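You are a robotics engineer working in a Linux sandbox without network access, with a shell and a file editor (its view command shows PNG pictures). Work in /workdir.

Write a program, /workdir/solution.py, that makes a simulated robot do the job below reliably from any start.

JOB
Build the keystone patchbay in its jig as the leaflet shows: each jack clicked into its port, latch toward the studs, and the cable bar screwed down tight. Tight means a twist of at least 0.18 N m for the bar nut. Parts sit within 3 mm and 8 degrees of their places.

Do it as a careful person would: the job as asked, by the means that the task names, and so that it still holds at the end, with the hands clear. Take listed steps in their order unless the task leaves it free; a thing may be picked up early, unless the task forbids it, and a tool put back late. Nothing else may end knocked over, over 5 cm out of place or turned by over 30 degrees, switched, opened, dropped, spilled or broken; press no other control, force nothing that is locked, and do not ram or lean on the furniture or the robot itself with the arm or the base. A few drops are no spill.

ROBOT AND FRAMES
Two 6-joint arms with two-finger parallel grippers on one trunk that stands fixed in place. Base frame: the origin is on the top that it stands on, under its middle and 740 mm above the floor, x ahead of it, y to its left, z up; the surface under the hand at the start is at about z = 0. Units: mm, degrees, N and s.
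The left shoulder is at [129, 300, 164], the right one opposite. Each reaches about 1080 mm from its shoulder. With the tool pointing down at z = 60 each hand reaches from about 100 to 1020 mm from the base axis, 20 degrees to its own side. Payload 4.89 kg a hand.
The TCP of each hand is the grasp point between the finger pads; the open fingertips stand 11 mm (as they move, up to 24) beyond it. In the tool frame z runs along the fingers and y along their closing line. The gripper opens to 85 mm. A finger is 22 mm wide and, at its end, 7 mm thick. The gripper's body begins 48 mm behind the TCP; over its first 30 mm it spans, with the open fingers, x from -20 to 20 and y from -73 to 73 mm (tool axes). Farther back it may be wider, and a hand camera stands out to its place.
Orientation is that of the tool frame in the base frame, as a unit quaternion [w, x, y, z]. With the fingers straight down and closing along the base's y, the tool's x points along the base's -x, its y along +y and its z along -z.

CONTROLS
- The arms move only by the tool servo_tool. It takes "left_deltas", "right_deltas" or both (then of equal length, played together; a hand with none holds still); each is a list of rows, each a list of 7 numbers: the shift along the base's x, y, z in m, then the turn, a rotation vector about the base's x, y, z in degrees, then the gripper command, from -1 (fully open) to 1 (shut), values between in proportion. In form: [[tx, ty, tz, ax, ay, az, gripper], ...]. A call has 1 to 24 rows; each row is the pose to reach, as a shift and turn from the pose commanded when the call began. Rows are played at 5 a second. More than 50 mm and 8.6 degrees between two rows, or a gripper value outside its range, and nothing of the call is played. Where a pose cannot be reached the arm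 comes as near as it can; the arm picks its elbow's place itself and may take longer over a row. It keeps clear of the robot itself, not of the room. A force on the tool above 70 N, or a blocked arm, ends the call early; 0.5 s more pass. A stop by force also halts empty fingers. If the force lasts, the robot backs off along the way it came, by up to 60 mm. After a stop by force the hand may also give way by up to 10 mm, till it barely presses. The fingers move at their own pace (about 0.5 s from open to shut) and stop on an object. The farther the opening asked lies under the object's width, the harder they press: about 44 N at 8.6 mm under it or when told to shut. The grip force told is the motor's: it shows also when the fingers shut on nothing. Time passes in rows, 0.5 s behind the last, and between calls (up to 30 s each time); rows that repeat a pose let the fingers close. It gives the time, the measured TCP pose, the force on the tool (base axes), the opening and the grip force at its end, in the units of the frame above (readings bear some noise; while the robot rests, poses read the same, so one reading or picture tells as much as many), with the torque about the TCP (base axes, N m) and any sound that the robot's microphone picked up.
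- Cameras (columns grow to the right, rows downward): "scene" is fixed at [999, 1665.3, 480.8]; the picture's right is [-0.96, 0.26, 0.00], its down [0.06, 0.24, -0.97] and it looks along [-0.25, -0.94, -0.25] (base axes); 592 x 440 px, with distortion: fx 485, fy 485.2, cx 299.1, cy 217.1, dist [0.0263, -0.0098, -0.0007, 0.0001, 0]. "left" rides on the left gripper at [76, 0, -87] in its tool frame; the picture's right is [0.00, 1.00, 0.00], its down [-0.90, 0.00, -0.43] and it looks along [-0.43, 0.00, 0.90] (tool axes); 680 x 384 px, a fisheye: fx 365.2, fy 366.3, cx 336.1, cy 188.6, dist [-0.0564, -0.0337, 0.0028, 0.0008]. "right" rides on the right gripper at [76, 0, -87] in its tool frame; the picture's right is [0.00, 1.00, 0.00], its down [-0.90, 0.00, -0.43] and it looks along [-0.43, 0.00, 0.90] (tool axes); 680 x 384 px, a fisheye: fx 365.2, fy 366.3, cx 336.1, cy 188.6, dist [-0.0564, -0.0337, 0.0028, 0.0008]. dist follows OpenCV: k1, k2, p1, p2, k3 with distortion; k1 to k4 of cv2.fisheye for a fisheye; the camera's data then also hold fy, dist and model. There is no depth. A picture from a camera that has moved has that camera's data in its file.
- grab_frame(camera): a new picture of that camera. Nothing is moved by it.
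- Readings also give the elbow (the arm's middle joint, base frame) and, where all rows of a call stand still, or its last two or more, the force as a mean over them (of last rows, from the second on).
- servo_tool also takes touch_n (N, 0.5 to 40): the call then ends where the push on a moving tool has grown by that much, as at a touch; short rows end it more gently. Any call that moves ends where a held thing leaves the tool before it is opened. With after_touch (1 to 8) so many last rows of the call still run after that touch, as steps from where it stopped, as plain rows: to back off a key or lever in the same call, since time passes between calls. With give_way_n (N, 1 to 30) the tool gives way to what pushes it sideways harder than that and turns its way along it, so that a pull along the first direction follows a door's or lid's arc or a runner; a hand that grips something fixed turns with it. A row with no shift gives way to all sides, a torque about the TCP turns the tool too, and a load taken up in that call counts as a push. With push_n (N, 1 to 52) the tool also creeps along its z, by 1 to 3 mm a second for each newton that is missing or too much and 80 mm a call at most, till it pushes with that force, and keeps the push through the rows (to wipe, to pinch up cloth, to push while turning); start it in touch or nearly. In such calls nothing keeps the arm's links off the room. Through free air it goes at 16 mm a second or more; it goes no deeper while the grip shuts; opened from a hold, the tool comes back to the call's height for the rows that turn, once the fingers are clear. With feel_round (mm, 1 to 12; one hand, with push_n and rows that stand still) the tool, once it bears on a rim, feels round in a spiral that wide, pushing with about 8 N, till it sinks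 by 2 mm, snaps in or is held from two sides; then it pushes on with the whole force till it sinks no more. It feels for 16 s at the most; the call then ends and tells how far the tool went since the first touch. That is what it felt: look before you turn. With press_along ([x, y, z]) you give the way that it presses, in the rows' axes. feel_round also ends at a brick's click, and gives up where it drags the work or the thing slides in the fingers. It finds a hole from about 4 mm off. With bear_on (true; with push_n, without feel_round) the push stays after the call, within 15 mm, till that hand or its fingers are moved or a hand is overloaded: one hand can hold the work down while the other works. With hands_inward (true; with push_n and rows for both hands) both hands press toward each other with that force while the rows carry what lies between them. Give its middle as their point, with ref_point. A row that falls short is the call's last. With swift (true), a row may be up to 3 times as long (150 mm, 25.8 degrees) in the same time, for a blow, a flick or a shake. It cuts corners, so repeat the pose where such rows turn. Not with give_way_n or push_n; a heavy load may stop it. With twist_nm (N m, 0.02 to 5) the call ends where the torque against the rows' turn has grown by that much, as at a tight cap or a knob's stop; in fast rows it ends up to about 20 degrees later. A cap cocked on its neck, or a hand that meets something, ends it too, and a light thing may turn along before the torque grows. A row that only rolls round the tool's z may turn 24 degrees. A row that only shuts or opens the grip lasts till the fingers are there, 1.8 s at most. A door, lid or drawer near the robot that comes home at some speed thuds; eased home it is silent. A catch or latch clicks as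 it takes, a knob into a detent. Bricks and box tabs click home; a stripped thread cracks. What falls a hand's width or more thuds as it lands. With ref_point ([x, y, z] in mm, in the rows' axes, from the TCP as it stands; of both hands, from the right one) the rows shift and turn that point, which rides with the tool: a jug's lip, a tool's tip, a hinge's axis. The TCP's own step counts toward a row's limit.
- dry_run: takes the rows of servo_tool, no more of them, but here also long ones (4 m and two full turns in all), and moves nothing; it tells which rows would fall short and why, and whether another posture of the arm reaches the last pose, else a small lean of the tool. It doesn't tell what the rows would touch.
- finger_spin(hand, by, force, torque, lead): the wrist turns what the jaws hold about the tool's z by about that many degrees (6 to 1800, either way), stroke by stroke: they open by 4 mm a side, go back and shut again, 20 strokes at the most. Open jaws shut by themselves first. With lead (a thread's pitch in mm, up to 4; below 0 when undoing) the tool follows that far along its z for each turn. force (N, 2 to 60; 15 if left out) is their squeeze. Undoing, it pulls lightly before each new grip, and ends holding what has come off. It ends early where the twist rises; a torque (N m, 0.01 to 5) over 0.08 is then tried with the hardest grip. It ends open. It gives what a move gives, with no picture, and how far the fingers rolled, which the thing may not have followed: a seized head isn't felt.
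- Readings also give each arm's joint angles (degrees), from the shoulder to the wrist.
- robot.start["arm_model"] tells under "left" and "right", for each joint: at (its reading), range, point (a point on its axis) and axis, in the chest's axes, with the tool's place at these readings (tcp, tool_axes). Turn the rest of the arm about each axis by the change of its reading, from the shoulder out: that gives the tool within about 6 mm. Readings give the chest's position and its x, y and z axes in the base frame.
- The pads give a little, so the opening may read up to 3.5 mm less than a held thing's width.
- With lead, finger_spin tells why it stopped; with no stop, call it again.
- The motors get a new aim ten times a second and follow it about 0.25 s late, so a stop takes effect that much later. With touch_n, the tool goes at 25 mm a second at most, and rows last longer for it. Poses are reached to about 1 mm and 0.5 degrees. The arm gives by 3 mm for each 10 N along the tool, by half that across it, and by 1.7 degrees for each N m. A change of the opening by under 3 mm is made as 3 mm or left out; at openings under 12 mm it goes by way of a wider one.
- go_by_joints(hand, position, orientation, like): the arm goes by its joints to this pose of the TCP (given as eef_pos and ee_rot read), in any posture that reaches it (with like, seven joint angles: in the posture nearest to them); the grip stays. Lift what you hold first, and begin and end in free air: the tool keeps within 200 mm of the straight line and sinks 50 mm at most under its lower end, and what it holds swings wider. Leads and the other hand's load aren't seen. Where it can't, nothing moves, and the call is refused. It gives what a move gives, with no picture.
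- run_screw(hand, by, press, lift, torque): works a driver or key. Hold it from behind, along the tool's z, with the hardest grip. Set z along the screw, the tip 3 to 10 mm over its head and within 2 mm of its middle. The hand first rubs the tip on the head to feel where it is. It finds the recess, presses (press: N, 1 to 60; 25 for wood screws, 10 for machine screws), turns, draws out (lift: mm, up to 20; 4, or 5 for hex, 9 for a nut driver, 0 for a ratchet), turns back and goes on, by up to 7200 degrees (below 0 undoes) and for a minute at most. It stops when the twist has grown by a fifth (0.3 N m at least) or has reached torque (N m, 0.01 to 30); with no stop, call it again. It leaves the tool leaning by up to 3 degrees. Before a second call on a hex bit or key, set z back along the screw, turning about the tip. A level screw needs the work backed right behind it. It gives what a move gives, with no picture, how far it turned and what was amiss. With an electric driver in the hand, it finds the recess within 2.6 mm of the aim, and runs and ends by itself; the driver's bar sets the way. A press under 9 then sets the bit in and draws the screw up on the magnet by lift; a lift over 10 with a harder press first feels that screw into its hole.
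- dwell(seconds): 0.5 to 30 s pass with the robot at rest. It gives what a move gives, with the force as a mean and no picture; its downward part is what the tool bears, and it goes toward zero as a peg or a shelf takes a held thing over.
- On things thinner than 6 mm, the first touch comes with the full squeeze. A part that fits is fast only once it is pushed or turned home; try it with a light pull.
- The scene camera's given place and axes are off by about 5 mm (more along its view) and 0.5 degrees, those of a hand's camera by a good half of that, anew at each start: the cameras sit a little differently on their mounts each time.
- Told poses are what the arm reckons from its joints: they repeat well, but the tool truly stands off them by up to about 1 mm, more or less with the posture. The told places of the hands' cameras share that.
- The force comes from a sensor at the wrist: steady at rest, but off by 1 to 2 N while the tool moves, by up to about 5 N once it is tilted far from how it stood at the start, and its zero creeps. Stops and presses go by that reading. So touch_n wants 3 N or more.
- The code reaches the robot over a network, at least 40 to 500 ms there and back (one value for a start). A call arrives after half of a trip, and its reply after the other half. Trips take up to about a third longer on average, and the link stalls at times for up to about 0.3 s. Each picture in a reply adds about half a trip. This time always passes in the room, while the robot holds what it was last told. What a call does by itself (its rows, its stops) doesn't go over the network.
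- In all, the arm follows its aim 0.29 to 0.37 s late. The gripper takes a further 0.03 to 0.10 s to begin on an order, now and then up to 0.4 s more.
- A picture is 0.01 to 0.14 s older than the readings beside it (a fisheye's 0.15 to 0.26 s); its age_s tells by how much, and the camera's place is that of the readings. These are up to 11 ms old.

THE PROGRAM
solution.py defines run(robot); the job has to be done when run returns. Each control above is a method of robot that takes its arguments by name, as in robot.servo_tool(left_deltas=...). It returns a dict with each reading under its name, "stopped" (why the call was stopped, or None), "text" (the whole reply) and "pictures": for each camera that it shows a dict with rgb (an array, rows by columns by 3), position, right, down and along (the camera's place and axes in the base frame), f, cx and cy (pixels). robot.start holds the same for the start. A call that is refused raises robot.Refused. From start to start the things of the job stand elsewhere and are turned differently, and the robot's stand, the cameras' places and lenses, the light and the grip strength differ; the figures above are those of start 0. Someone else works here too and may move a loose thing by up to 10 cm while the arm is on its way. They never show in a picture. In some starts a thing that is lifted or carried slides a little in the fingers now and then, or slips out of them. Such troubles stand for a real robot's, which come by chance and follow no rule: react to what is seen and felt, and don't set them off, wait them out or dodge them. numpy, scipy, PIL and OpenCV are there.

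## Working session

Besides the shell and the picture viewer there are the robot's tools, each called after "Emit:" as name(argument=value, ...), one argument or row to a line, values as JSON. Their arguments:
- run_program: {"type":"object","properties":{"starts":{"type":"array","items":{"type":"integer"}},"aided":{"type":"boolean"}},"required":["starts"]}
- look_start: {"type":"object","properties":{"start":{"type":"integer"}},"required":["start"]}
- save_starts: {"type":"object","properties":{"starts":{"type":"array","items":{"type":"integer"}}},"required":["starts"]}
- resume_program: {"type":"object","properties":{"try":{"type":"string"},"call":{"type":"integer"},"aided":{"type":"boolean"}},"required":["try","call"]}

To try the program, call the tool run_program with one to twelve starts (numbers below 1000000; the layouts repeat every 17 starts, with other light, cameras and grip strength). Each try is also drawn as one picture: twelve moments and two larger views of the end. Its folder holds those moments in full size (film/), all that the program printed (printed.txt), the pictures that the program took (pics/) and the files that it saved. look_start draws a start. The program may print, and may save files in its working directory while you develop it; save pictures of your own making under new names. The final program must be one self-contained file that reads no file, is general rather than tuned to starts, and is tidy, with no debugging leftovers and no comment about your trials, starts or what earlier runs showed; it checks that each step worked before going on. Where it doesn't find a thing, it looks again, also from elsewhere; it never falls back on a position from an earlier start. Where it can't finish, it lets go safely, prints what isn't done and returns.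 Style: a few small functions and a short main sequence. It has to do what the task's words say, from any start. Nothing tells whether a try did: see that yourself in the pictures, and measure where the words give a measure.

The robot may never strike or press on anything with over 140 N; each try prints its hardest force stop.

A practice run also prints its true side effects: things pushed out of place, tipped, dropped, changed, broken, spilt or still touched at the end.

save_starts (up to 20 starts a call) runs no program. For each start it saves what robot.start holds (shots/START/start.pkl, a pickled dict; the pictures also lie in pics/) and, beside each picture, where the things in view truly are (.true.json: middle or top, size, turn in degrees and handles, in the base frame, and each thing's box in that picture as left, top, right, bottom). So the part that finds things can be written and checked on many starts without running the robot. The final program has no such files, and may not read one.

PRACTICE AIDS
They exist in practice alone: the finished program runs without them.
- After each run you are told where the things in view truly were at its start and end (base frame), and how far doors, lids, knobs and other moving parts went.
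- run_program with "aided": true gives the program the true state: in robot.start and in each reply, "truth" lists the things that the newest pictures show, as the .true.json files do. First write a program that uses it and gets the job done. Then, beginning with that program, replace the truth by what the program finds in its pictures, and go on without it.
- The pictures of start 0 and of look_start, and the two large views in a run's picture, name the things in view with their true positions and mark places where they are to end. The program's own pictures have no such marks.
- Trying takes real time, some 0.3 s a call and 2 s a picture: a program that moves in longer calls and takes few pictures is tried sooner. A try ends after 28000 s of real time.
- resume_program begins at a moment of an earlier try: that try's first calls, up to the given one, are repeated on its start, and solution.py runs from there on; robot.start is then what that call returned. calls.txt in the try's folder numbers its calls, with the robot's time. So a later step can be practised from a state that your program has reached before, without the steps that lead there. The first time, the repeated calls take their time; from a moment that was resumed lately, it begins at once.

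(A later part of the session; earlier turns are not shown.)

Emit:
resume_program(
  try="052_start113",
  call=427,
  aided=true,
)

```text
start 113: the program ran to its end; ended at 1100 s after 94 calls; force stops 0; side effects: none; picture: runs/058_start113/film.png
truly, at the start (base frame, mm): spacer tube middle [605.0, 479.0, 25.0], turned -25.0 degrees; spacer tube middle [453.0, 538.0, 25.0], turned -31.0 degrees; cable bar middle [390.0, 284.0, 23.0], turned -135.0 degrees; panel jack middle [547.0, 617.0, 16.0], turned 59.0 degrees; panel jack middle [424.0, 191.0, 17.0], turned 12.0 degrees; panel jack middle [410.0, 590.0, 17.0], turned 154.0 degrees; panel jack middle [49.0, 86.0, 9.0], turned 159.0 degrees; panel jack middle [307.0, 299.0, 17.0], turned 4.0 degrees; panel jack middle [393.0, 504.0, 17.0], turned -96.0 degrees; panel jack middle [224.0, 388.0, 17.0], turned -64.0 degrees; panel jack middle [125.0, 200.0, 17.0], turned 91.0 degrees; bar nut middle [257.0, 412.0, 16.0], turned -48.0 degrees; bar nut middle [216.0, 177.0, 16.0], turned -59.0 degrees; patchbay leaflet middle [537.0, 106.0, 133.0], turned -133.0 degrees; patchbay kit board middle [348.0, 327.0, 10.0], turned -135.0 degrees
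truly, at the end (base frame, mm): spacer tube middle [605.0, 479.0, 25.0], turned -24.0 degrees; spacer tube middle [453.0, 538.0, 25.0], turned -31.0 degrees; cable bar middle [390.0, 284.0, 23.0], turned -135.0 degrees; panel jack middle [339.0, 420.0, 25.0], turned -135.0 degrees; panel jack middle [356.0, 437.0, 24.0], turned -135.0 degrees; panel jack middle [255.0, 335.0, 24.0], turned -134.0 degrees; panel jack middle [305.0, 386.0, 25.0], turned -134.0 degrees; panel jack middle [307.0, 299.0, 17.0], turned 4.0 degrees; panel jack middle [393.0, 504.0, 17.0], turned -96.0 degrees; panel jack middle [322.0, 403.0, 24.0], turned -135.0 degrees; panel jack middle [237.0, 318.0, 25.0], turned -136.0 degrees; bar nut middle [257.0, 412.0, 16.0], turned -48.0 degrees; bar nut middle [216.0, 177.0, 16.0], turned -59.0 degrees
Trouble with the green jack in port 8: no hand can get hold of the green jack where it lies.
sim 1100.0 real 345 calls 521
```

```bash
cd /workdir; ls; cat build.sh; ls src; ls runs | tail -20; tail -30 runs/058_start113/log.txt
```

```text
__pycache__
bench_jack.py
bench_nut.py
build.sh
cal.pkl
cal0.pkl
cal113.pkl
cam.py
cols.pkl
crop1.py
dbg.py
dev.py
drift0.pkl
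drift1.pkl
drops.py
ex1.py
ex10.py
ex11.py
ex12.py
ex13.py
ex2.py
ex3.py
ex4.py
ex5.py
ex6.py
ex7.py
ex8.py
ex9.py
ex_common.py
ex_head.py
ex_nut0.py
ex_par.py
ex_probe.py
ex_probe2.py
ex_tilt.py
fit0.pkl
fit0.py
g1.py
g2.py
inj.py
inj_bar.py
kin0.py
lab.pkl
lay.pkl
lay.py
layouts.txt
lg.sh
ll.sh
mkbench.py
mkbench2.py
mkresume.py
mont.py
n1.py
n2.py
neg0.pkl
neg1.pkl
o0.txt
o1.py
o1.txt
pics
r1.py
r2.py
r3.py
r4.py
r5.py
r6.py
r7.py
r8.py
res.py
res0.pkl
res0_old.pkl
res1.pkl
res1_old.pkl
res_go.py
res_probe.py
res_probe2.py
runs
s1.py
s2.py
s3.py
s4.py
s5.py
s6.py
shots
solution.py
solution_v8_clean.py
src
src_v1
src_v2
src_v3
src_v4
src_v5
src_v6
src_v7
src_v8
st1.py
start0
t1.py
t10.py
t2.py
t3.py
t4.py
t5.py
t50.txt
t51.txt
t5s.py
t5s_old.txt
t5s_old2.txt
t6.py
t7.py
t8.py
t9.py
t_113.py
t_bar.py
t_bar2.py
t_bar3.py
t_bar4.py
t_cal.py
t_clean.py
t_col.py
t_drift.py
t_drift2.py
t_dry.py
t_find.py
t_fk.py
t_gone.py
t_h.py
t_jack.py
t_kin.py
t_leaf.py
t_line.py
t_lost.py
t_map.py
t_neg.py
t_plan.py
t_prof.py
t_ring.py
t_ring2.py
t_slips.py
t_spot.py
t_v.py
t_vp.py
t_w.py
t_when.py
tb0.txt
tb1.txt
tg0.txt
tg1.txt
tl0.pkl
tl0.txt
tl1.pkl
tl1.txt
tp0.txt
tp0n.txt
tp1.txt
tp1n.txt
ts0.txt
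ts0n.txt
ts1.txt
ts1n.txt
v
#!/bin/bash
# usage: build.sh [experiment file]  - concatenates the sources (and an experiment) into solution.py
cd /workdir; cat src/*.py $@ > solution.py; python3 -m py_compile solution.py
a_geometry.py
b_models.py
c_vision.py
d_arm.py
e_cell.py
f_panel.py
g_parts.py
h_plan.py
i_skills.py
j_job.py
051_start97
051_start98
051_start99
052_start104
052_start105
052_start106
052_start108
052_start109
052_start110
052_start111
052_start112
052_start113
052_start114
052_start115
053_start113
054_start113
055_start113
056_start113
057_start113
058_start113
 433    878  MOVE none
 442    910    servo_ {'touch_n': 5} z 24.1 F [-3.1, -2.1, 1.1] Tz -0.47 gap 46.0 
 445    916    servo_ {'touch_n': 4} z 32.3 F [-3.3, -0.7, 1.8] Tz -0.52 gap 31.6 touch
 447    920  Trouble with the green jack in port 8: no hand can get hold of the green jack where it lies.
 447    920  LOCATE the green jack in port 8
 454    932  examine green True [ 233.4 -114.2   11.8] LEANING | panel jack true-est [0.2 0.  0.2] tilt 74 est 75
 454    932  MOVE green right [ 233.4 -114.2   11.8] -> [135.  190.   16.1] lean 25 45 width 31.4 
 463    986  seen_at [ 1.4 -0.4  0.  -0.   0.   1.5] | panel jack true-est [-1.2  0.4  0.2] tilt 74 est 75
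 465    991    servo_ {'touch_n': 6} z 36.7 F [-1.8, -1.9, -0.3] Tz -0.04 gap 47.2 
 471   1005    servo_ {'touch_n': 4} z 34.6 F [1.1, 1.2, 0.9] Tz -0.04 gap 31.6 touch
 473   1008  LOCATE the green jack in port 8
 480   1020  examine green True [135.1 189.4  16.1] flat | panel jack true-est [-0.3 -0.4  0.9] tilt 90 est 90
 480   1020  MOVE green right [135.1 189.4  16.1] -> [135.   72.   23.7] lean 30 60 width 24.6 
 484   1029  seen_at [ 0.8 -0.5  0.   0.  -0.  -0.1] | panel jack true-est [-1.1  0.1  0.9] tilt 90 est 90
 486   1034    servo_ {'touch_n': 6} z 36.1 F [-1.6, -1.7, -0.7] Tz -0.04 gap 40.4 
 492   1046    servo_ {'touch_n': 4} z 39.0 F [3.7, -1.5, 2.6] Tz -0.37 gap 24.8 touch
 494   1050  LOCATE the green jack in port 8
 500   1059  examine yellow True [199.6  81.9  15.6] flat | bar nut true-est [-2.2  1.2  0.4] tilt 0 est 0
 500   1059  examine green True [134.6  73.3  23.7] flat | panel jack true-est [-1.2  0.5  0.3] tilt 0 est 0
 500   1059  MOVE green right [134.6  73.3  23.7] -> seat lean 0 0 width 24.6 
 504   1067  seen_at [-0.5  0.4  0.   0.  -0.   0.3] | panel jack true-est [-0.8  0.1  0.3] tilt 0 est 0
 506   1072    servo_ {'touch_n': 6} z 47.0 F [0.2, -0.3, 0.3] Tz 0.03 gap 40.8 
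 508   1074  held gap 24.8 | panel jack true-est [-0.8 -0.2  0.1] tilt 1 est 0
 508   1074  seen_at [ 0.1  0.4  0.  -0.  -0.   1.6] | panel jack true-est [-0.9 -0.6  0.3] tilt 1 est 0
 512   1078  held gap 24.8 | panel jack true-est [ 0.  -0.6  0.6] tilt 1 est 0
 512   1078  seen_at [ 0.7 -0.1 -0.  -0.   0.  -0. ] | panel jack true-est [-0.7 -0.5  0.6] tilt 1 est 0
 512   1078  panel [ 0.5  0.6  0.  -0.  -0.  -0.2] [298.7 376.8]
 515   1084    servo_ {'touch_n': 5} z 54.4 F [-0.4, -0.4, 0.7] Tz 0.05 gap 24.8 touch
 516   1086    servo_ {'touch_n': 22} z 49.2 F [-0.2, 0.0, -2.1] Tz 0.0 gap 24.8 touch heard: snap
 518   1090  Done: the green jack in port 8.
```

```bash
cd /workdir; cp -r src src_v9; ./build.sh; cp solution.py solution_v9_clean.py; diff solution_v8_clean.py solution.py; wc -l solution.py; awk 'length>120' solution.py | wc -l; grep -n "truth\|open(\|pickle\|import" solution.py; python3 -m pyflakes solution.py 2>&1 | head
```

```text
263,265c263,267
<         toward, radius = self.blockers[:, :3] - self.pose[:3, 3], self.blockers[:, 3]
<         tangent = np.sqrt(np.maximum((toward ** 2).sum(1) - radius ** 2, 0))
<         hidden = unit(points[::4, ::4] - self.pose[:3, 3]) @ toward[tangent > radius].T > tangent[tangent > radius]
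---
>         balls, sights = self.blockers - (*self.pose[:3, 3], 0), points[::4, ::4] - self.pose[:3, 3]
>         balls = balls[np.linalg.norm(balls[:, :3], axis=1) > 1.41 * balls[:, 3]]
>         ahead = unit(sights) @ balls[:, :3].T
>         nearest = np.clip(ahead, 0, np.linalg.norm(sights, axis=-1, keepdims=True))
>         hidden = (balls[:, :3] ** 2).sum(1) + nearest * (nearest - 2 * ahead) < balls[:, 3] ** 2
789c791
<             sight = rod_balls([(target + 50 * Z, eye, 25)])
---
>             sight = rod_balls([(target + 70 * unit(eye - target), eye, 25)])
1406a1409,1410
> # The opening for a part turned any way, and leans of the tool with how near each gets to the axis of a column.
> PINCH, SLANTS = 46, ((62, 87), (48, 95))
1461a1466,1492
> def pinches(cell, arm, part):
>     """Low, slanted tool poses at a part beside an arm's own column, each with a pose farther out to come from."""
>     room, idle, out = cell.room(part, floor=0), cell.idle_rods(arm), (part.pose[:3, 3] - arm.shoulder) * (1, 1, 0)
>     for (lean, nearest), rise, swing, flip in itertools.product(SLANTS, (5, 11), (0, 20, -20, 40, -40), (180, 0)):
>         tip = part.pose[:3, 3] + max(nearest - np.linalg.norm(out), -6) * unit(out) + rise * Z
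>         tool = pointing(tip, heading(-out) + swing, lean) @ turn(Z, flip) @ shift(z=-fingertip(PINCH))
>         outside = shift(*carry(turn(Z, swing), 50 * unit(out)) + 15 * Z) @ tool
>         if all(joints is not None and (arm.clearances(joints, hand_balls(PINCH), room, idle) > (-22, 1.5)).all()
>                for joints in map(arm.solve, [tool, *line(tool, outside, 12)])):
>             yield tool, outside
> 
> 
> def draw_out(cell, arm, part):
>     """Pinch a part that lies too near an arm's column to be taken from above, and draw it out into the open."""
>     for tool, outside in itertools.islice(pinches(cell, arm, part), 12):
>         with contextlib.suppress(Trouble):
>             cell.go(arm, shift(z=HOVER) @ outside, PINCH, [outside, tool])
>             arm.move(outside)
>             arm.servo(line(outside, tool, 4), touch_n=5)
>             arm.grip(0)
>             arm.servo(line(arm.aim, outside, 6))
>             arm.servo(line(arm.aim, shift(z=-17) @ arm.aim, 1.3), touch_n=4)
>             arm.grip(PINCH)
>             part.pose = shift(*(outside - tool)[:2, 3]) @ part.pose
>             return arm.rise(HOVER)
> 
> 
1469a1501,1503
>     for arm in list(cell.arms):
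>         if part.kind is not BAR and np.linalg.norm((part.pose[:3, 3] - arm.shoulder)[:2]) < 130:
>             draw_out(cell, arm, part)
1754 solution.py
0
6:import collections
7:import contextlib
8:import functools
9:import itertools
11:import cv2
12:import numpy as np
13:from scipy import linalg, ndimage
14:from scipy.sparse import csgraph
15:from scipy.spatial.transform import Rotation
1375:    def into_the_open(self):
1398:            move = Planner(cell, other, seat, cramped=True).into_the_open()
python3.13: No module named pyflakes
```

Emit:
run_program(
  starts=[116,117,118,119,120,121],
  aided=false,
)

```text
start 116: the program ran to its end; ended at 1619 s after 778 calls; force stops 0; side effects: none; picture: runs/059_start116/film.png
truly, at the start (base frame, mm): spacer tube middle [355.0, 165.0, 25.0], turned -54.0 degrees; spacer tube middle [363.0, 209.0, 25.0], turned 32.0 degrees; cable bar middle [355.0, 249.0, 23.0], turned -135.0 degrees; panel jack middle [405.0, 438.0, 17.0], turned -155.0 degrees; panel jack middle [140.0, 325.0, 17.0], turned 166.0 degrees; panel jack middle [448.0, 402.0, 17.0], turned -167.0 degrees; panel jack middle [157.0, 104.0, 17.0], turned 135.0 degrees; panel jack middle [531.0, 526.0, 17.0], turned -175.0 degrees; panel jack middle [658.0, 504.0, 9.0], turned 124.0 degrees; panel jack middle [139.0, 170.0, 18.0], turned 45.0 degrees; panel jack middle [204.0, 167.0, 17.0], turned -143.0 degrees; bar nut middle [81.0, 58.0, 16.0], turned 48.0 degrees; bar nut middle [317.0, 113.0, 16.0], turned 176.0 degrees; patchbay leaflet middle [510.0, 94.0, 133.0], turned -135.0 degrees; blue network lead middle [532.0, 713.0, 3.0]; white network lead middle [581.0, 665.0, 3.0]
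truly, at the end (base frame, mm): spacer tube middle [198.0, 256.0, 34.0], turned -23.0 degrees; cable bar middle [274.0, 333.0, 53.0], turned -135.0 degrees; panel jack middle [321.0, 404.0, 24.0], turned -135.0 degrees; panel jack middle [304.0, 387.0, 24.0], turned -135.0 degrees; panel jack middle [287.0, 370.0, 24.0], turned -135.0 degrees; panel jack middle [202.0, 285.0, 25.0], turned -135.0 degrees; panel jack middle [253.0, 336.0, 25.0], turned -136.0 degrees; panel jack middle [236.0, 319.0, 25.0], turned -135.0 degrees; panel jack middle [219.0, 302.0, 25.0], turned -135.0 degrees; panel jack middle [270.0, 353.0, 25.0], turned -135.0 degrees; bar nut middle [197.0, 256.0, 63.0], turned -174.0 degrees; bar nut middle [350.0, 409.0, 63.0], turned 15.0 degrees
Done: the blue jack in port 1.
Done: the blue jack in port 2.
Done: the orange jack in port 3.
Done: the orange jack in port 7.
Trouble with the green jack in port 4: the left arm did not get through: stopped in row 10 (left hand): the held thing left the tool; the commanded pose is now the measured one.
Done: the green jack in port 4.
Done: the green jack in port 8.
Done: the red jack in port 6.
Done: the white jack in port 5.
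Done: the spacer on stud 1.
Done: the spacer on stud 2.
Done: the cable bar on the spacers.
Done: the nut on stud 1.
Done: the nut on stud 2.

start 117: the program ran to its end; ended at 2107 s after 900 calls; force stops 0; side effects: none; picture: runs/059_start117/film.png
truly, at the start (base frame, mm): spacer tube middle [603.0, 513.0, 25.0], turned -87.0 degrees; spacer tube middle [445.0, 453.0, 25.0], turned 71.0 degrees; cable bar middle [390.0, 284.0, 23.0], turned -135.0 degrees; panel jack middle [229.0, 426.0, 17.0], turned -128.0 degrees; panel jack middle [293.0, 91.0, 17.0], turned 22.0 degrees; panel jack middle [647.0, 497.0, 17.0], turned -19.0 degrees; panel jack middle [36.0, 228.0, 17.0], turned -73.0 degrees; panel jack middle [411.0, 567.0, 17.0], turned -13.0 degrees; panel jack middle [419.0, 492.0, 17.0], turned 112.0 degrees; panel jack middle [310.0, 289.0, 17.0], turned -117.0 degrees; panel jack middle [127.0, 194.0, 17.0], turned -30.0 degrees; bar nut middle [333.0, 127.0, 16.0], turned 154.0 degrees; patchbay leaflet middle [540.0, 109.0, 133.0], turned -134.0 degrees; patchbay kit board middle [348.0, 327.0, 10.0], turned -135.0 degrees; blue network lead middle [567.0, 749.0, 3.0]
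truly, at the end (base frame, mm): spacer tube middle [384.0, 441.0, 34.0], turned 85.0 degrees; cable bar middle [308.0, 366.0, 53.0], turned -135.0 degrees; panel jack middle [355.0, 436.0, 24.0], turned -135.0 degrees; panel jack middle [338.0, 419.0, 24.0], turned -135.0 degrees; panel jack middle [253.0, 335.0, 25.0], turned -135.0 degrees; panel jack middle [237.0, 318.0, 25.0], turned -135.0 degrees; panel jack middle [288.0, 369.0, 25.0], turned -137.0 degrees; panel jack middle [271.0, 351.0, 24.0], turned -135.0 degrees; panel jack middle [321.0, 402.0, 24.0], turned -136.0 degrees; panel jack middle [305.0, 385.0, 24.0], turned -134.0 degrees; bar nut middle [384.0, 442.0, 63.0], turned -9.0 degrees; bar nut middle [231.0, 289.0, 63.0], turned 128.0 degrees
Done: the blue jack in port 1.
Done: the blue jack in port 2.
Done: the orange jack in port 3.
Trouble with the orange jack in port 7: the orange jack is not in the fingers as it should be.
Done: the orange jack in port 7.
Done: the green jack in port 4.
Done: the green jack in port 8.
Done: the red jack in port 6.
Done: the white jack in port 5.
Done: the spacer on stud 1.
Done: the spacer on stud 2.
Done: the cable bar on the spacers.
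Done: the nut on stud 1.
Trouble with the nut on stud 2: the right arm did not get through: stopped in row 4 (right hand): the held thing left the tool; the commanded pose is now the measured one.
Done: the nut on stud 2.

start 118: the program ran to its end; ended at 1626 s after 791 calls; force stops 0; side effects: none; picture: runs/059_start118/film.png
truly, at the start (base frame, mm): spacer tube middle [433.0, 624.0, 25.0], turned -124.0 degrees; spacer tube middle [306.0, 497.0, 25.0], turned -43.0 degrees; cable bar middle [390.0, 284.0, 23.0], turned -135.0 degrees; panel jack middle [525.0, 602.0, 17.0], turned -153.0 degrees; panel jack middle [216.0, 224.0, 17.0], turned 162.0 degrees; panel jack middle [530.0, 496.0, 17.0], turned 60.0 degrees; panel jack middle [163.0, 263.0, 17.0], turned -19.0 degrees; panel jack middle [640.0, 409.0, 17.0], turned 28.0 degrees; panel jack middle [584.0, 503.0, 17.0], turned -60.0 degrees; panel jack middle [243.0, 71.0, 17.0], turned -29.0 degrees; panel jack middle [298.0, 90.0, 17.0], turned -51.0 degrees; bar nut middle [52.0, 70.0, 8.0], turned -64.0 degrees; bar nut middle [383.0, 167.0, 16.0], turned -36.0 degrees; patchbay leaflet middle [566.0, 134.0, 133.0], turned -137.0 degrees; keystone panel middle [298.0, 376.0, 35.0], turned -135.0 degrees; patchbay kit board middle [348.0, 327.0, 10.0], turned -135.0 degrees
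truly, at the end (base frame, mm): spacer tube middle [384.0, 442.0, 34.0], turned -68.0 degrees; cable bar middle [308.0, 366.0, 53.0], turned -135.0 degrees; panel jack middle [356.0, 437.0, 24.0], turned -135.0 degrees; panel jack middle [339.0, 420.0, 24.0], turned -135.0 degrees; panel jack middle [322.0, 403.0, 24.0], turned -135.0 degrees; panel jack middle [305.0, 386.0, 24.0], turned -135.0 degrees; panel jack middle [288.0, 369.0, 25.0], turned -135.0 degrees; panel jack middle [271.0, 352.0, 25.0], turned -135.0 degrees; panel jack middle [254.0, 335.0, 25.0], turned -135.0 degrees; panel jack middle [237.0, 319.0, 25.0], turned -135.0 degrees; bar nut middle [232.0, 290.0, 63.0], turned 67.0 degrees; bar nut middle [385.0, 442.0, 63.0], turned 173.0 degrees
Done: the blue jack in port 1.
Done: the blue jack in port 2.
Done: the orange jack in port 3.
Done: the orange jack in port 7.
Done: the green jack in port 4.
Done: the green jack in port 8.
Trouble with the red jack in port 6: the red jack has slid in the fingers.
Done: the red jack in port 6.
Done: the white jack in port 5.
Done: the spacer on stud 1.
Done: the spacer on stud 2.
Done: the cable bar on the spacers.
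Done: the nut on stud 1.
Done: the nut on stud 2.

start 119: the program ran to its end; ended at 2013 s after 969 calls; force stops 0; side effects: none; picture: runs/059_start119/film.png
truly, at the start (base frame, mm): spacer tube middle [469.0, 469.0, 25.0], turned -79.0 degrees; spacer tube middle [534.0, 310.0, 25.0], turned -91.0 degrees; cable bar middle [390.0, 284.0, 23.0], turned -135.0 degrees; panel jack middle [372.0, 555.0, 17.0], turned -169.0 degrees; panel jack middle [488.0, 252.0, 17.0], turned 98.0 degrees; panel jack middle [583.0, 533.0, 17.0], turned -146.0 degrees; panel jack middle [219.0, 56.0, 17.0], turned 55.0 degrees; panel jack middle [499.0, 678.0, 9.0], turned 4.0 degrees; panel jack middle [529.0, 639.0, 13.0], turned 45.0 degrees; panel jack middle [163.0, 263.0, 17.0], turned -110.0 degrees; panel jack middle [120.0, 207.0, 18.0], turned -83.0 degrees; bar nut middle [293.0, 158.0, 16.0], turned -115.0 degrees; bar nut middle [61.0, 75.0, 8.0], turned -117.0 degrees; patchbay leaflet middle [535.0, 99.0, 133.0], turned -136.0 degrees; keystone panel middle [298.0, 376.0, 35.0], turned -135.0 degrees; patchbay kit board middle [348.0, 327.0, 10.0], turned -135.0 degrees
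truly, at the end (base frame, mm): spacer tube middle [382.0, 440.0, 34.0], turned -72.0 degrees; cable bar middle [306.0, 364.0, 53.0], turned -135.0 degrees; panel jack middle [354.0, 434.0, 25.0], turned -135.0 degrees; panel jack middle [337.0, 417.0, 24.0], turned -134.0 degrees; panel jack middle [320.0, 400.0, 24.0], turned -135.0 degrees; panel jack middle [236.0, 315.0, 24.0], turned -135.0 degrees; panel jack middle [286.0, 367.0, 25.0], turned -136.0 degrees; panel jack middle [269.0, 349.0, 24.0], turned -135.0 degrees; panel jack middle [252.0, 332.0, 25.0], turned -134.0 degrees; panel jack middle [303.0, 384.0, 25.0], turned -135.0 degrees; bar nut middle [383.0, 440.0, 63.0], turned 80.0 degrees; bar nut middle [230.0, 287.0, 63.0], turned 22.0 degrees
Done: the blue jack in port 1.
Done: the blue jack in port 2.
Trouble with the orange jack in port 3: the right arm did not get through: stopped in row 15 (right hand): the held thing left the tool; the commanded pose is now the measured one.
Done: the orange jack in port 3.
Trouble with the orange jack in port 7: the right arm did not get through: stopped in row 6 (right hand): the held thing left the tool; the commanded pose is now the measured one.
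Done: the orange jack in port 7.
Done: the green jack in port 4.
Done: the green jack in port 8.
Done: the red jack in port 6.
Done: the white jack in port 5.
Done: the spacer on stud 1.
Done: the spacer on stud 2.
Done: the cable bar on the spacers.
Done: the nut on stud 1.
Done: the nut on stud 2.

start 120: the program ran to its end; ended at 1559 s after 784 calls; force stops 0; side effects: none; picture: runs/059_start120/film.png
truly, at the start (base frame, mm): spacer tube middle [630.0, 632.0, 17.0], turned -116.0 degrees; spacer tube middle [544.0, 359.0, 25.0], turned -26.0 degrees; cable bar middle [390.0, 284.0, 23.0], turned -135.0 degrees; panel jack middle [619.0, 479.0, 17.0], turned 107.0 degrees; panel jack middle [37.0, 90.0, 9.0], turned 56.0 degrees; panel jack middle [397.0, 522.0, 17.0], turned 61.0 degrees; panel jack middle [170.0, 102.0, 17.0], turned -10.0 degrees; panel jack middle [456.0, 505.0, 17.0], turned 54.0 degrees; panel jack middle [485.0, 465.0, 17.0], turned 92.0 degrees; panel jack middle [226.0, 45.0, 17.0], turned -169.0 degrees; panel jack middle [103.0, 272.0, 17.0], turned -12.0 degrees; bar nut middle [366.0, 148.0, 16.0], turned 156.0 degrees; bar nut middle [223.0, 210.0, 16.0], turned 148.0 degrees; patchbay leaflet middle [539.0, 112.0, 133.0], turned -135.0 degrees; keystone panel middle [298.0, 376.0, 35.0], turned -135.0 degrees; patchbay kit board middle [348.0, 327.0, 10.0], turned -135.0 degrees
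truly, at the end (base frame, mm): spacer tube middle [232.0, 290.0, 34.0], turned -131.0 degrees; spacer tube middle [385.0, 444.0, 34.0], turned -23.0 degrees; cable bar middle [309.0, 367.0, 53.0], turned -135.0 degrees; panel jack middle [356.0, 438.0, 24.0], turned -136.0 degrees; panel jack middle [339.0, 421.0, 24.0], turned -135.0 degrees; panel jack middle [322.0, 404.0, 25.0], turned -135.0 degrees; panel jack middle [238.0, 319.0, 24.0], turned -135.0 degrees; panel jack middle [288.0, 370.0, 25.0], turned -134.0 degrees; panel jack middle [271.0, 353.0, 25.0], turned -134.0 degrees; panel jack middle [255.0, 336.0, 24.0], turned -135.0 degrees; panel jack middle [305.0, 387.0, 25.0], turned -135.0 degrees; bar nut middle [232.0, 290.0, 63.0], turned -53.0 degrees; bar nut middle [385.0, 443.0, 63.0], turned -16.0 degrees
Done: the blue jack in port 1.
Done: the blue jack in port 2.
Done: the orange jack in port 3.
Done: the orange jack in port 7.
Done: the green jack in port 4.
Done: the green jack in port 8.
Done: the red jack in port 6.
Done: the white jack in port 5.
Done: the spacer on stud 1.
Done: the spacer on stud 2.
Done: the cable bar on the spacers.
Done: the nut on stud 1.
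Done: the nut on stud 2.

start 121: the program ran to its end; ended at 1499 s after 813 calls; force stops 0; side effects: none; picture: runs/059_start121/film.png
truly, at the start (base frame, mm): spacer tube middle [530.0, 471.0, 25.0], turned 16.0 degrees; spacer tube middle [522.0, 520.0, 25.0], turned 176.0 degrees; cable bar middle [390.0, 284.0, 23.0], turned -135.0 degrees; panel jack middle [471.0, 533.0, 17.0], turned -152.0 degrees; panel jack middle [465.0, 225.0, 17.0], turned 156.0 degrees; panel jack middle [524.0, 627.0, 17.0], turned 49.0 degrees; panel jack middle [87.0, 95.0, 13.0], turned -135.0 degrees; panel jack middle [461.0, 468.0, 17.0], turned 69.0 degrees; panel jack middle [544.0, 351.0, 17.0], turned -107.0 degrees; panel jack middle [246.0, 82.0, 17.0], turned -21.0 degrees; panel jack middle [173.0, 228.0, 17.0], turned -108.0 degrees; bar nut middle [432.0, 418.0, 16.0], turned 132.0 degrees; bar nut middle [235.0, 402.0, 16.0], turned 130.0 degrees; patchbay leaflet middle [550.0, 113.0, 133.0], turned -136.0 degrees; keystone panel middle [298.0, 376.0, 35.0], turned -135.0 degrees; patchbay kit board middle [348.0, 327.0, 10.0], turned -135.0 degrees
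truly, at the end (base frame, mm): spacer tube middle [232.0, 289.0, 34.0], turned 26.0 degrees; spacer tube middle [385.0, 442.0, 34.0], turned 151.0 degrees; cable bar middle [308.0, 365.0, 53.0], turned -135.0 degrees; panel jack middle [356.0, 437.0, 24.0], turned -135.0 degrees; panel jack middle [339.0, 420.0, 24.0], turned -135.0 degrees; panel jack middle [322.0, 403.0, 25.0], turned -136.0 degrees; panel jack middle [237.0, 318.0, 25.0], turned -135.0 degrees; panel jack middle [288.0, 369.0, 25.0], turned -135.0 degrees; panel jack middle [271.0, 352.0, 25.0], turned -135.0 degrees; panel jack middle [254.0, 335.0, 25.0], turned -135.0 degrees; panel jack middle [305.0, 386.0, 25.0], turned -134.0 degrees; bar nut middle [385.0, 442.0, 63.0], turned -70.0 degrees; bar nut middle [232.0, 289.0, 63.0], turned -97.0 degrees
Done: the blue jack in port 1.
Done: the blue jack in port 2.
Done: the orange jack in port 3.
Done: the orange jack in port 7.
Done: the green jack in port 4.
Done: the green jack in port 8.
Done: the red jack in port 6.
Done: the white jack in port 5.
Trouble with the spacer on stud 1: the steel spacer has slid in the fingers.
Done: the spacer on stud 1.
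Done: the spacer on stud 2.
Done: the cable bar on the spacers.
Done: the nut on stud 1.
Done: the nut on stud 2.
```

```bash
cd /workdir; cmp solution.py solution_v9_clean.py && echo same; ls runs | tail -8; ls runs/059_start116; ls runs/059_start116/film
```

```text
same
057_start113
058_start113
059_start116
059_start117
059_start118
059_start119
059_start120
059_start121
calls.txt
film
film.png
pics
printed.txt
solution.py
00_0s.png
01_41s.png
02_100s.png
03_151s.png
04_250s.png
05_358s.png
06_575s.png
07_802s.png
08_997s.png
09_1166s.png
10_1434s.png
11_1619s.png
```

View /workdir/runs/059_start116/film.png

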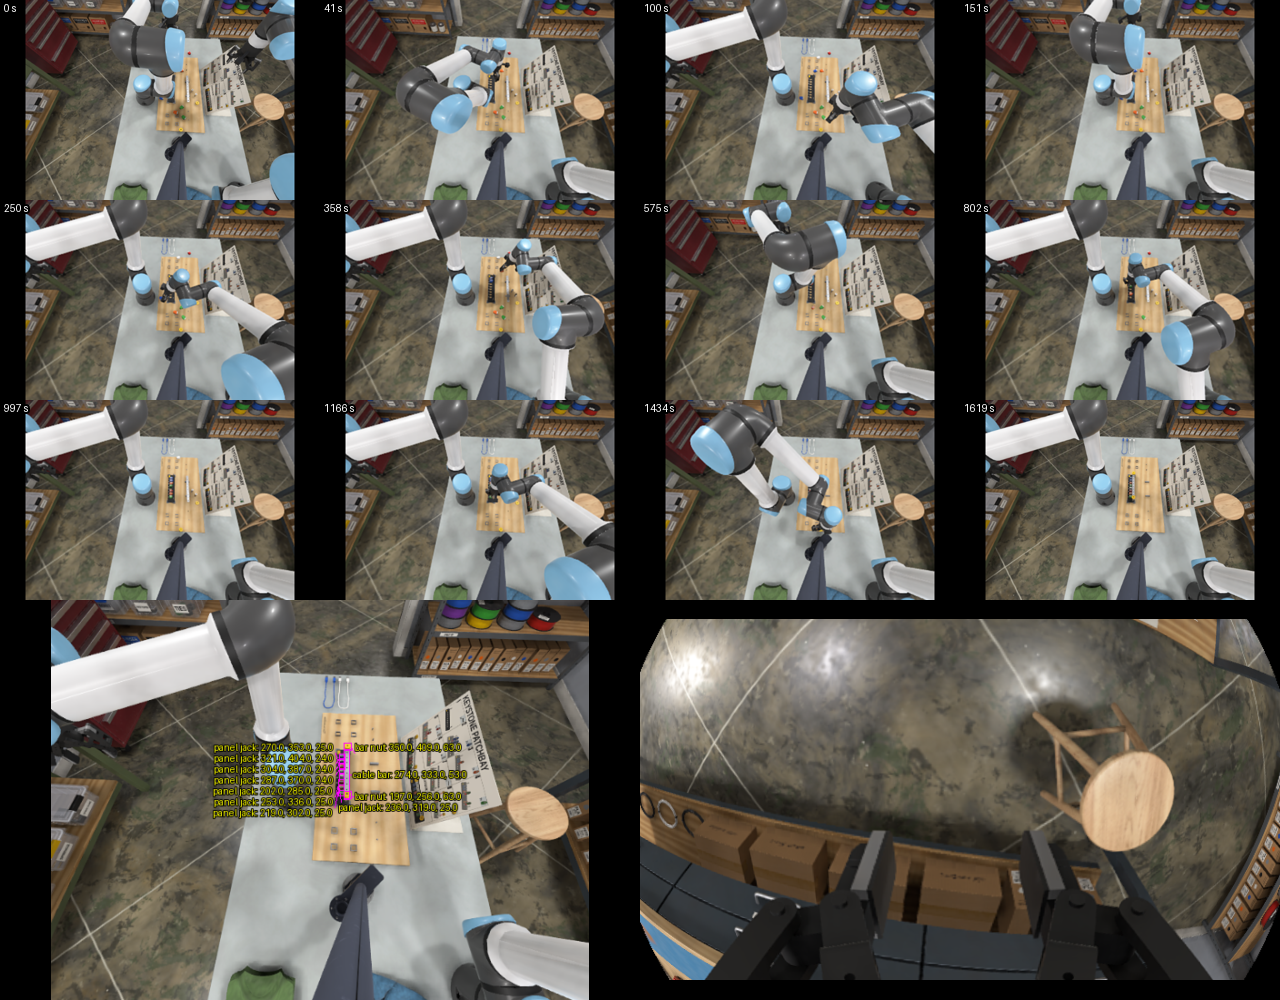

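```bash
cd /workdir; stat -c '%y %n' solution.py; for d in runs/059_*; do echo $d; stat -c '   %y %n' $d/solution.py $d/film.png $d/calls.txt; ls -l --time-style=full-iso -tr $d/pics | sed -n '2p;$p' | awk '{print "   ",$7,$9}'; done; for d in runs/052_*; do stat -c '%y %n' $d/film.png; done; uptime; ps aux --sort=-%cpu | head -4 | cut -c1-150
```

```text
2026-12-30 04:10:03.962011263 +0000 solution.py
runs/059_start116
   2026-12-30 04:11:05.066844074 +0000 runs/059_start116/solution.py
   1970-01-01 00:00:00.000000000 +0000 runs/059_start116/film.png
   1970-01-01 00:00:00.000000000 +0000 runs/059_start116/calls.txt
    00:00:00.000000000 836_right.png
    00:00:00.000000000 000_left.json
runs/059_start117
   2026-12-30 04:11:31.299809528 +0000 runs/059_start117/solution.py
   1970-01-01 00:00:00.000000000 +0000 runs/059_start117/film.png
   1970-01-01 00:00:00.000000000 +0000 runs/059_start117/calls.txt
    00:00:00.000000000 966_right.png
    00:00:00.000000000 000_left.json
runs/059_start118
   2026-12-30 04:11:05.081995755 +0000 runs/059_start118/solution.py
   1970-01-01 00:00:00.000000000 +0000 runs/059_start118/film.png
   1970-01-01 00:00:00.000000000 +0000 runs/059_start118/calls.txt
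    00:00:00.000000000 848_right.png
    00:00:00.000000000 000_left.json
runs/059_start119
   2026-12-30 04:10:57.797532805 +0000 runs/059_start119/solution.py
   1970-01-01 00:00:00.000000000 +0000 runs/059_start119/film.png
   1970-01-01 00:00:00.000000000 +0000 runs/059_start119/calls.txt
    00:00:00.000000000 967_right.png
    00:00:00.000000000 000_left.json
runs/059_start120
   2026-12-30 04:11:32.029236639 +0000 runs/059_start120/solution.py
   1970-01-01 00:00:00.000000000 +0000 runs/059_start120/film.png
   1970-01-01 00:00:00.000000000 +0000 runs/059_start120/calls.txt
    00:00:00.000000000 840_left.png
    00:00:00.000000000 000_left.json
runs/059_start121
   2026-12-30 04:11:03.682013781 +0000 runs/059_start121/solution.py
   1970-01-01 00:00:00.000000000 +0000 runs/059_start121/film.png
   1970-01-01 00:00:00.000000000 +0000 runs/059_start121/calls.txt
    00:00:00.000000000 867_right.png
    00:00:00.000000000 000_left.json
1970-01-01 00:00:00.000000000 +0000 runs/052_start104/film.png
1970-01-01 00:00:00.000000000 +0000 runs/052_start105/film.png
1970-01-01 00:00:00.000000000 +0000 runs/052_start106/film.png
1970-01-01 00:00:00.000000000 +0000 runs/052_start108/film.png
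1970-01-01 00:00:00.000000000 +0000 runs/052_start109/film.png
1970-01-01 00:00:00.000000000 +0000 runs/052_start110/film.png
1970-01-01 00:00:00.000000000 +0000 runs/052_start111/film.png
1970-01-01 00:00:00.000000000 +0000 runs/052_start112/film.png
1970-01-01 00:00:00.000000000 +0000 runs/052_start113/film.png
1970-01-01 00:00:00.000000000 +0000 runs/052_start114/film.png
1970-01-01 00:00:00.000000000 +0000 runs/052_start115/film.png
 05:41:03 up 1 day,  4:12,  0 users,  load average: 0.00, 0.00, 0.00
USER       PID %CPU %MEM    VSZ   RSS TTY      STAT START   TIME COMMAND
agent    10442 10.0  0.0   5612  2740 ?        S    05:41   0:00 bash /dev/fd/3
root         1  0.4  0.3  66420 13992 ?        S<Ll Dec29   8:18 /process_api --firecracker-init --addr 0.0.0.0:2024 --max-ws-buffer-size 32768 --bloc
```

```bash
cd /workdir; stat -c '%z %n' runs/059_*/film.png; echo; stat -c '%z %n' runs/052_*/film.png runs/052_start104/solution.py; echo; stat -c '%z %n' runs/051_*/film.png runs/051_start92/solution.py
```

```text
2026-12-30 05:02:27.230143840 +0000 runs/059_start116/film.png
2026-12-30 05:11:07.514165785 +0000 runs/059_start117/film.png
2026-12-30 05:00:19.514138454 +0000 runs/059_start118/film.png
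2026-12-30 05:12:38.942169641 +0000 runs/059_start119/film.png
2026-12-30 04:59:44.382136972 +0000 runs/059_start120/film.png
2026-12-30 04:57:44.074131897 +0000 runs/059_start121/film.png

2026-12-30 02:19:28.321731382 +0000 runs/052_start104/film.png
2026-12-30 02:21:40.273736948 +0000 runs/052_start105/film.png
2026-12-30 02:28:31.189754280 +0000 runs/052_start106/film.png
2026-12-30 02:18:24.641728696 +0000 runs/052_start108/film.png
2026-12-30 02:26:44.597749784 +0000 runs/052_start109/film.png
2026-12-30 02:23:50.889742457 +0000 runs/052_start110/film.png
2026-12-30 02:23:03.673740466 +0000 runs/052_start111/film.png
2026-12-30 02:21:12.577735780 +0000 runs/052_start112/film.png
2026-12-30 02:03:57.189692109 +0000 runs/052_start113/film.png
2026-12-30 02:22:17.905738535 +0000 runs/052_start114/film.png
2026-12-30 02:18:17.621728400 +0000 runs/052_start115/film.png
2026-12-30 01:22:35.505186807 +0000 runs/052_start104/solution.py

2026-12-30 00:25:51.253443850 +0000 runs/051_start100/film.png
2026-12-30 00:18:56.469426355 +0000 runs/051_start101/film.png
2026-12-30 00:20:31.679179131 +0000 runs/051_start102/film.png
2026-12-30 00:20:03.569429185 +0000 runs/051_start103/film.png
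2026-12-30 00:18:12.973424520 +0000 runs/051_start92/film.png
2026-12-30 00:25:03.621441841 +0000 runs/051_start93/film.png
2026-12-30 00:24:52.845441386 +0000 runs/051_start94/film.png
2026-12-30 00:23:48.273438663 +0000 runs/051_start95/film.png
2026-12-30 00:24:55.809441511 +0000 runs/051_start96/film.png
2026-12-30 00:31:54.489459170 +0000 runs/051_start97/film.png
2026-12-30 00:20:12.677429569 +0000 runs/051_start98/film.png
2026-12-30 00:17:04.549421634 +0000 runs/051_start99/film.png
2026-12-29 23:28:06.760427392 +0000 runs/051_start92/solution.py
```

Emit:
run_program(
  starts=[122,123,124,125],
  aided=false,
)

```text
start 122: the program ran to its end; ended at 1641 s after 793 calls; force stops 0; side effects: none; picture: runs/060_start122/film.png
truly, at the start (base frame, mm): spacer tube middle [465.0, 566.0, 25.0], turned 30.0 degrees; spacer tube middle [404.0, 479.0, 25.0], turned -138.0 degrees; cable bar middle [390.0, 284.0, 23.0], turned -135.0 degrees; panel jack middle [603.0, 521.0, 17.0], turned -36.0 degrees; panel jack middle [298.0, 59.0, 17.0], turned -128.0 degrees; panel jack middle [222.0, 427.0, 17.0], turned 61.0 degrees; panel jack middle [165.0, 56.0, 17.0], turned -143.0 degrees; panel jack middle [427.0, 369.0, 17.0], turned -4.0 degrees; panel jack middle [553.0, 358.0, 17.0], turned 32.0 degrees; panel jack middle [294.0, 259.0, 17.0], turned 19.0 degrees; panel jack middle [198.0, 232.0, 17.0], turned -128.0 degrees; bar nut middle [472.0, 310.0, 16.0], turned 44.0 degrees; bar nut middle [0.0, 121.0, 8.0], turned -140.0 degrees; patchbay leaflet middle [552.0, 130.0, 133.0], turned -134.0 degrees; keystone panel middle [298.0, 376.0, 35.0], turned -135.0 degrees; patchbay kit board middle [348.0, 327.0, 10.0],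 turned -135.0 degrees
truly, at the end (base frame, mm): spacer tube middle [232.0, 291.0, 34.0], turned 24.0 degrees; spacer tube middle [385.0, 445.0, 34.0], turned -156.0 degrees; cable bar middle [309.0, 368.0, 53.0], turned -135.0 degrees; panel jack middle [356.0, 439.0, 24.0], turned -135.0 degrees; panel jack middle [339.0, 422.0, 24.0], turned -135.0 degrees; panel jack middle [323.0, 405.0, 25.0], turned -135.0 degrees; panel jack middle [238.0, 320.0, 25.0], turned -135.0 degrees; panel jack middle [289.0, 371.0, 25.0], turned -135.0 degrees; panel jack middle [272.0, 354.0, 25.0], turned -135.0 degrees; panel jack middle [255.0, 337.0, 25.0], turned -135.0 degrees; panel jack middle [306.0, 388.0, 24.0], turned -134.0 degrees; bar nut middle [385.0, 444.0, 63.0], turned -161.0 degrees; bar nut middle [233.0, 291.0, 63.0], turned 176.0 degrees
Done: the blue jack in port 1.
Done: the blue jack in port 2.
Done: the orange jack in port 3.
Done: the orange jack in port 7.
Done: the green jack in port 4.
Done: the green jack in port 8.
Done: the red jack in port 6.
Done: the white jack in port 5.
Done: the spacer on stud 1.
Done: the spacer on stud 2.
Done: the cable bar on the spacers.
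Done: the nut on stud 1.
Done: the nut on stud 2.

start 123: the program ran to its end; ended at 1744 s after 825 calls; force stops 0; side effects: none; picture: runs/060_start123/film.png
truly, at the start (base frame, mm): spacer tube middle [534.0, 395.0, 25.0], turned -94.0 degrees; spacer tube middle [392.0, 210.0, 25.0], turned -96.0 degrees; cable bar middle [355.0, 249.0, 23.0], turned -135.0 degrees; panel jack middle [480.0, 590.0, 17.0], turned -56.0 degrees; panel jack middle [-15.0, 181.0, 17.0], turned 100.0 degrees; panel jack middle [465.0, 299.0, 17.0], turned 81.0 degrees; panel jack middle [250.0, 6.0, 17.0], turned 168.0 degrees; panel jack middle [528.0, 282.0, 17.0], turned 17.0 degrees; panel jack middle [603.0, 502.0, 11.0], turned 7.0 degrees; panel jack middle [122.0, 44.0, 17.0], turned -38.0 degrees; panel jack middle [231.0, 390.0, 17.0], turned 23.0 degrees; bar nut middle [364.0, 340.0, 16.0], turned 44.0 degrees; bar nut middle [125.0, 199.0, 16.0], turned -105.0 degrees; patchbay leaflet middle [537.0, 93.0, 133.0], turned -136.0 degrees; blue network lead middle [532.0, 713.0, 3.0]; white network lead middle [581.0, 665.0, 3.0]
truly, at the end (base frame, mm): spacer tube middle [348.0, 408.0, 34.0], turned -111.0 degrees; spacer tube middle [195.0, 254.0, 34.0], turned -66.0 degrees; cable bar middle [272.0, 331.0, 53.0], turned -135.0 degrees; panel jack middle [319.0, 402.0, 24.0], turned -135.0 degrees; panel jack middle [302.0, 385.0, 24.0], turned -135.0 degrees; panel jack middle [285.0, 368.0, 24.0], turned -135.0 degrees; panel jack middle [201.0, 283.0, 25.0], turned -135.0 degrees; panel jack middle [252.0, 334.0, 25.0], turned -134.0 degrees; panel jack middle [235.0, 317.0, 25.0], turned -135.0 degrees; panel jack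 middle [218.0, 300.0, 24.0], turned -135.0 degrees; panel jack middle [269.0, 351.0, 24.0], turned -135.0 degrees; bar nut middle [348.0, 407.0, 63.0], turned -157.0 degrees; bar nut middle [196.0, 254.0, 63.0], turned 29.0 degrees
Done: the blue jack in port 1.
Done: the blue jack in port 2.
Done: the orange jack in port 3.
Done: the orange jack in port 7.
Done: the green jack in port 4.
Done: the green jack in port 8.
Done: the red jack in port 6.
Trouble with the white jack in port 5: the right arm did not get through: stopped in row 3 (right hand): the held thing left the tool; the commanded pose is now the measured one.
Done: the white jack in port 5.
Done: the spacer on stud 1.
Done: the spacer on stud 2.
Done: the cable bar on the spacers.
Done: the nut on stud 1.
Done: the nut on stud 2.

start 124: the program ran to its end; ended at 1884 s after 910 calls; force stops 0; side effects: none; picture: runs/060_start124/film.png
truly, at the start (base frame, mm): spacer tube middle [504.0, 264.0, 25.0], turned -153.0 degrees; spacer tube middle [465.0, 491.0, 25.0], turned 14.0 degrees; cable bar middle [355.0, 249.0, 23.0], turned -135.0 degrees; panel jack middle [362.0, 320.0, 17.0], turned -76.0 degrees; panel jack middle [293.0, 116.0, 17.0], turned -146.0 degrees; panel jack middle [424.0, 384.0, 17.0], turned -36.0 degrees; panel jack middle [101.0, -5.0, 11.0], turned -147.0 degrees; panel jack middle [561.0, 570.0, 9.0], turned -64.0 degrees; panel jack middle [605.0, 369.0, 17.0], turned -94.0 degrees; panel jack middle [221.0, 217.0, 17.0], turned 3.0 degrees; panel jack middle [135.0, 338.0, 17.0], turned 156.0 degrees; bar nut middle [346.0, 139.0, 16.0], turned 124.0 degrees; bar nut middle [290.0, 257.0, 16.0], turned -20.0 degrees; patchbay leaflet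 middle [520.0, 79.0, 133.0], turned -137.0 degrees; keystone panel middle [263.0, 341.0, 35.0], turned -135.0 degrees; patchbay kit board middle [313.0, 291.0, 10.0], turned -135.0 degrees
truly, at the end (base frame, mm): spacer tube middle [196.0, 254.0, 34.0], turned -135.0 degrees; spacer tube middle [348.0, 408.0, 34.0], turned -4.0 degrees; cable bar middle [272.0, 332.0, 53.0], turned -135.0 degrees; panel jack middle [320.0, 402.0, 24.0], turned -134.0 degrees; panel jack middle [303.0, 385.0, 24.0], turned -135.0 degrees; panel jack middle [286.0, 368.0, 24.0], turned -134.0 degrees; panel jack middle [269.0, 351.0, 25.0], turned -136.0 degrees; panel jack middle [252.0, 334.0, 25.0], turned -135.0 degrees; panel jack middle [235.0, 317.0, 24.0], turned -135.0 degrees; panel jack middle [218.0, 300.0, 24.0], turned -135.0 degrees; panel jack middle [201.0, 283.0, 25.0], turned -135.0 degrees; bar nut middle [196.0, 254.0, 63.0], turned -68.0 degrees; bar nut middle [349.0, 407.0, 63.0], turned 143.0 degrees
Done: the blue jack in port 1.
Done: the blue jack in port 2.
Done: the orange jack in port 3.
Done: the orange jack in port 7.
Trouble with the green jack in port 4: the right arm did not get through: it fell short.
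Done: the green jack in port 4.
Done: the green jack in port 8.
Trouble with the red jack in port 6: the left arm did not get through: stopped in row 2 (left hand): the held thing left the tool; the commanded pose is now the measured one.
Done: the red jack in port 6.
Trouble with the white jack in port 5: the white jack has slid in the fingers.
Done: the white jack in port 5.
Done: the spacer on stud 1.
Trouble with the spacer on stud 2: the right arm did not get through: stopped in row 6 (right hand): the held thing left the tool; the commanded pose is now the measured one.
Done: the spacer on stud 2.
Done: the cable bar on the spacers.
Done: the nut on stud 1.
Done: the nut on stud 2.

start 125: the program ran to its end; ended at 1562 s after 799 calls; force stops 0; side effects: none; picture: runs/060_start125/film.png
truly, at the start (base frame, mm): spacer tube middle [646.0, 604.0, 17.0], turned 136.0 degrees; spacer tube middle [421.0, 206.0, 25.0], turned 175.0 degrees; cable bar middle [390.0, 284.0, 23.0], turned -135.0 degrees; panel jack middle [372.0, 577.0, 17.0], turned 16.0 degrees; panel jack middle [488.0, 305.0, 17.0], turned -10.0 degrees; panel jack middle [547.0, 510.0, 17.0], turned -84.0 degrees; panel jack middle [238.0, 422.0, 17.0], turned 46.0 degrees; panel jack middle [591.0, 369.0, 17.0], turned -30.0 degrees; panel jack middle [449.0, 404.0, 17.0], turned 87.0 degrees; panel jack middle [389.0, 337.0, 17.0], turned 64.0 degrees; panel jack middle [213.0, 18.0, 17.0], turned -4.0 degrees; bar nut middle [333.0, 148.0, 16.0], turned 144.0 degrees; bar nut middle [125.0, 141.0, 17.0], turned 58.0 degrees; patchbay leaflet middle [558.0, 118.0, 133.0], turned -134.0 degrees; keystone panel middle [298.0, 376.0, 35.0], turned -135.0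 degrees; patchbay kit board middle [348.0, 327.0, 10.0], turned -135.0 degrees
truly, at the end (base frame, mm): spacer tube middle [233.0, 291.0, 34.0], turned 113.0 degrees; cable bar middle [309.0, 368.0, 53.0], turned -135.0 degrees; panel jack middle [356.0, 439.0, 25.0], turned -134.0 degrees; panel jack middle [339.0, 421.0, 24.0], turned -135.0 degrees; panel jack middle [254.0, 336.0, 24.0], turned -135.0 degrees; panel jack middle [305.0, 387.0, 24.0], turned -135.0 degrees; panel jack middle [288.0, 370.0, 24.0], turned -135.0 degrees; panel jack middle [271.0, 353.0, 24.0], turned -135.0 degrees; panel jack middle [322.0, 404.0, 24.0], turned -135.0 degrees; panel jack middle [237.0, 319.0, 24.0], turned -134.0 degrees; bar nut middle [385.0, 444.0, 63.0], turned -22.0 degrees; bar nut middle [232.0, 291.0, 63.0], turned -170.0 degrees
Done: the blue jack in port 1.
Done: the blue jack in port 2.
Done: the orange jack in port 3.
Done: the orange jack in port 7.
Done: the green jack in port 4.
Done: the green jack in port 8.
Done: the red jack in port 6.
Done: the white jack in port 5.
Done: the spacer on stud 1.
Done: the spacer on stud 2.
Done: the cable bar on the spacers.
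Done: the nut on stud 1.
Done: the nut on stud 2.
```

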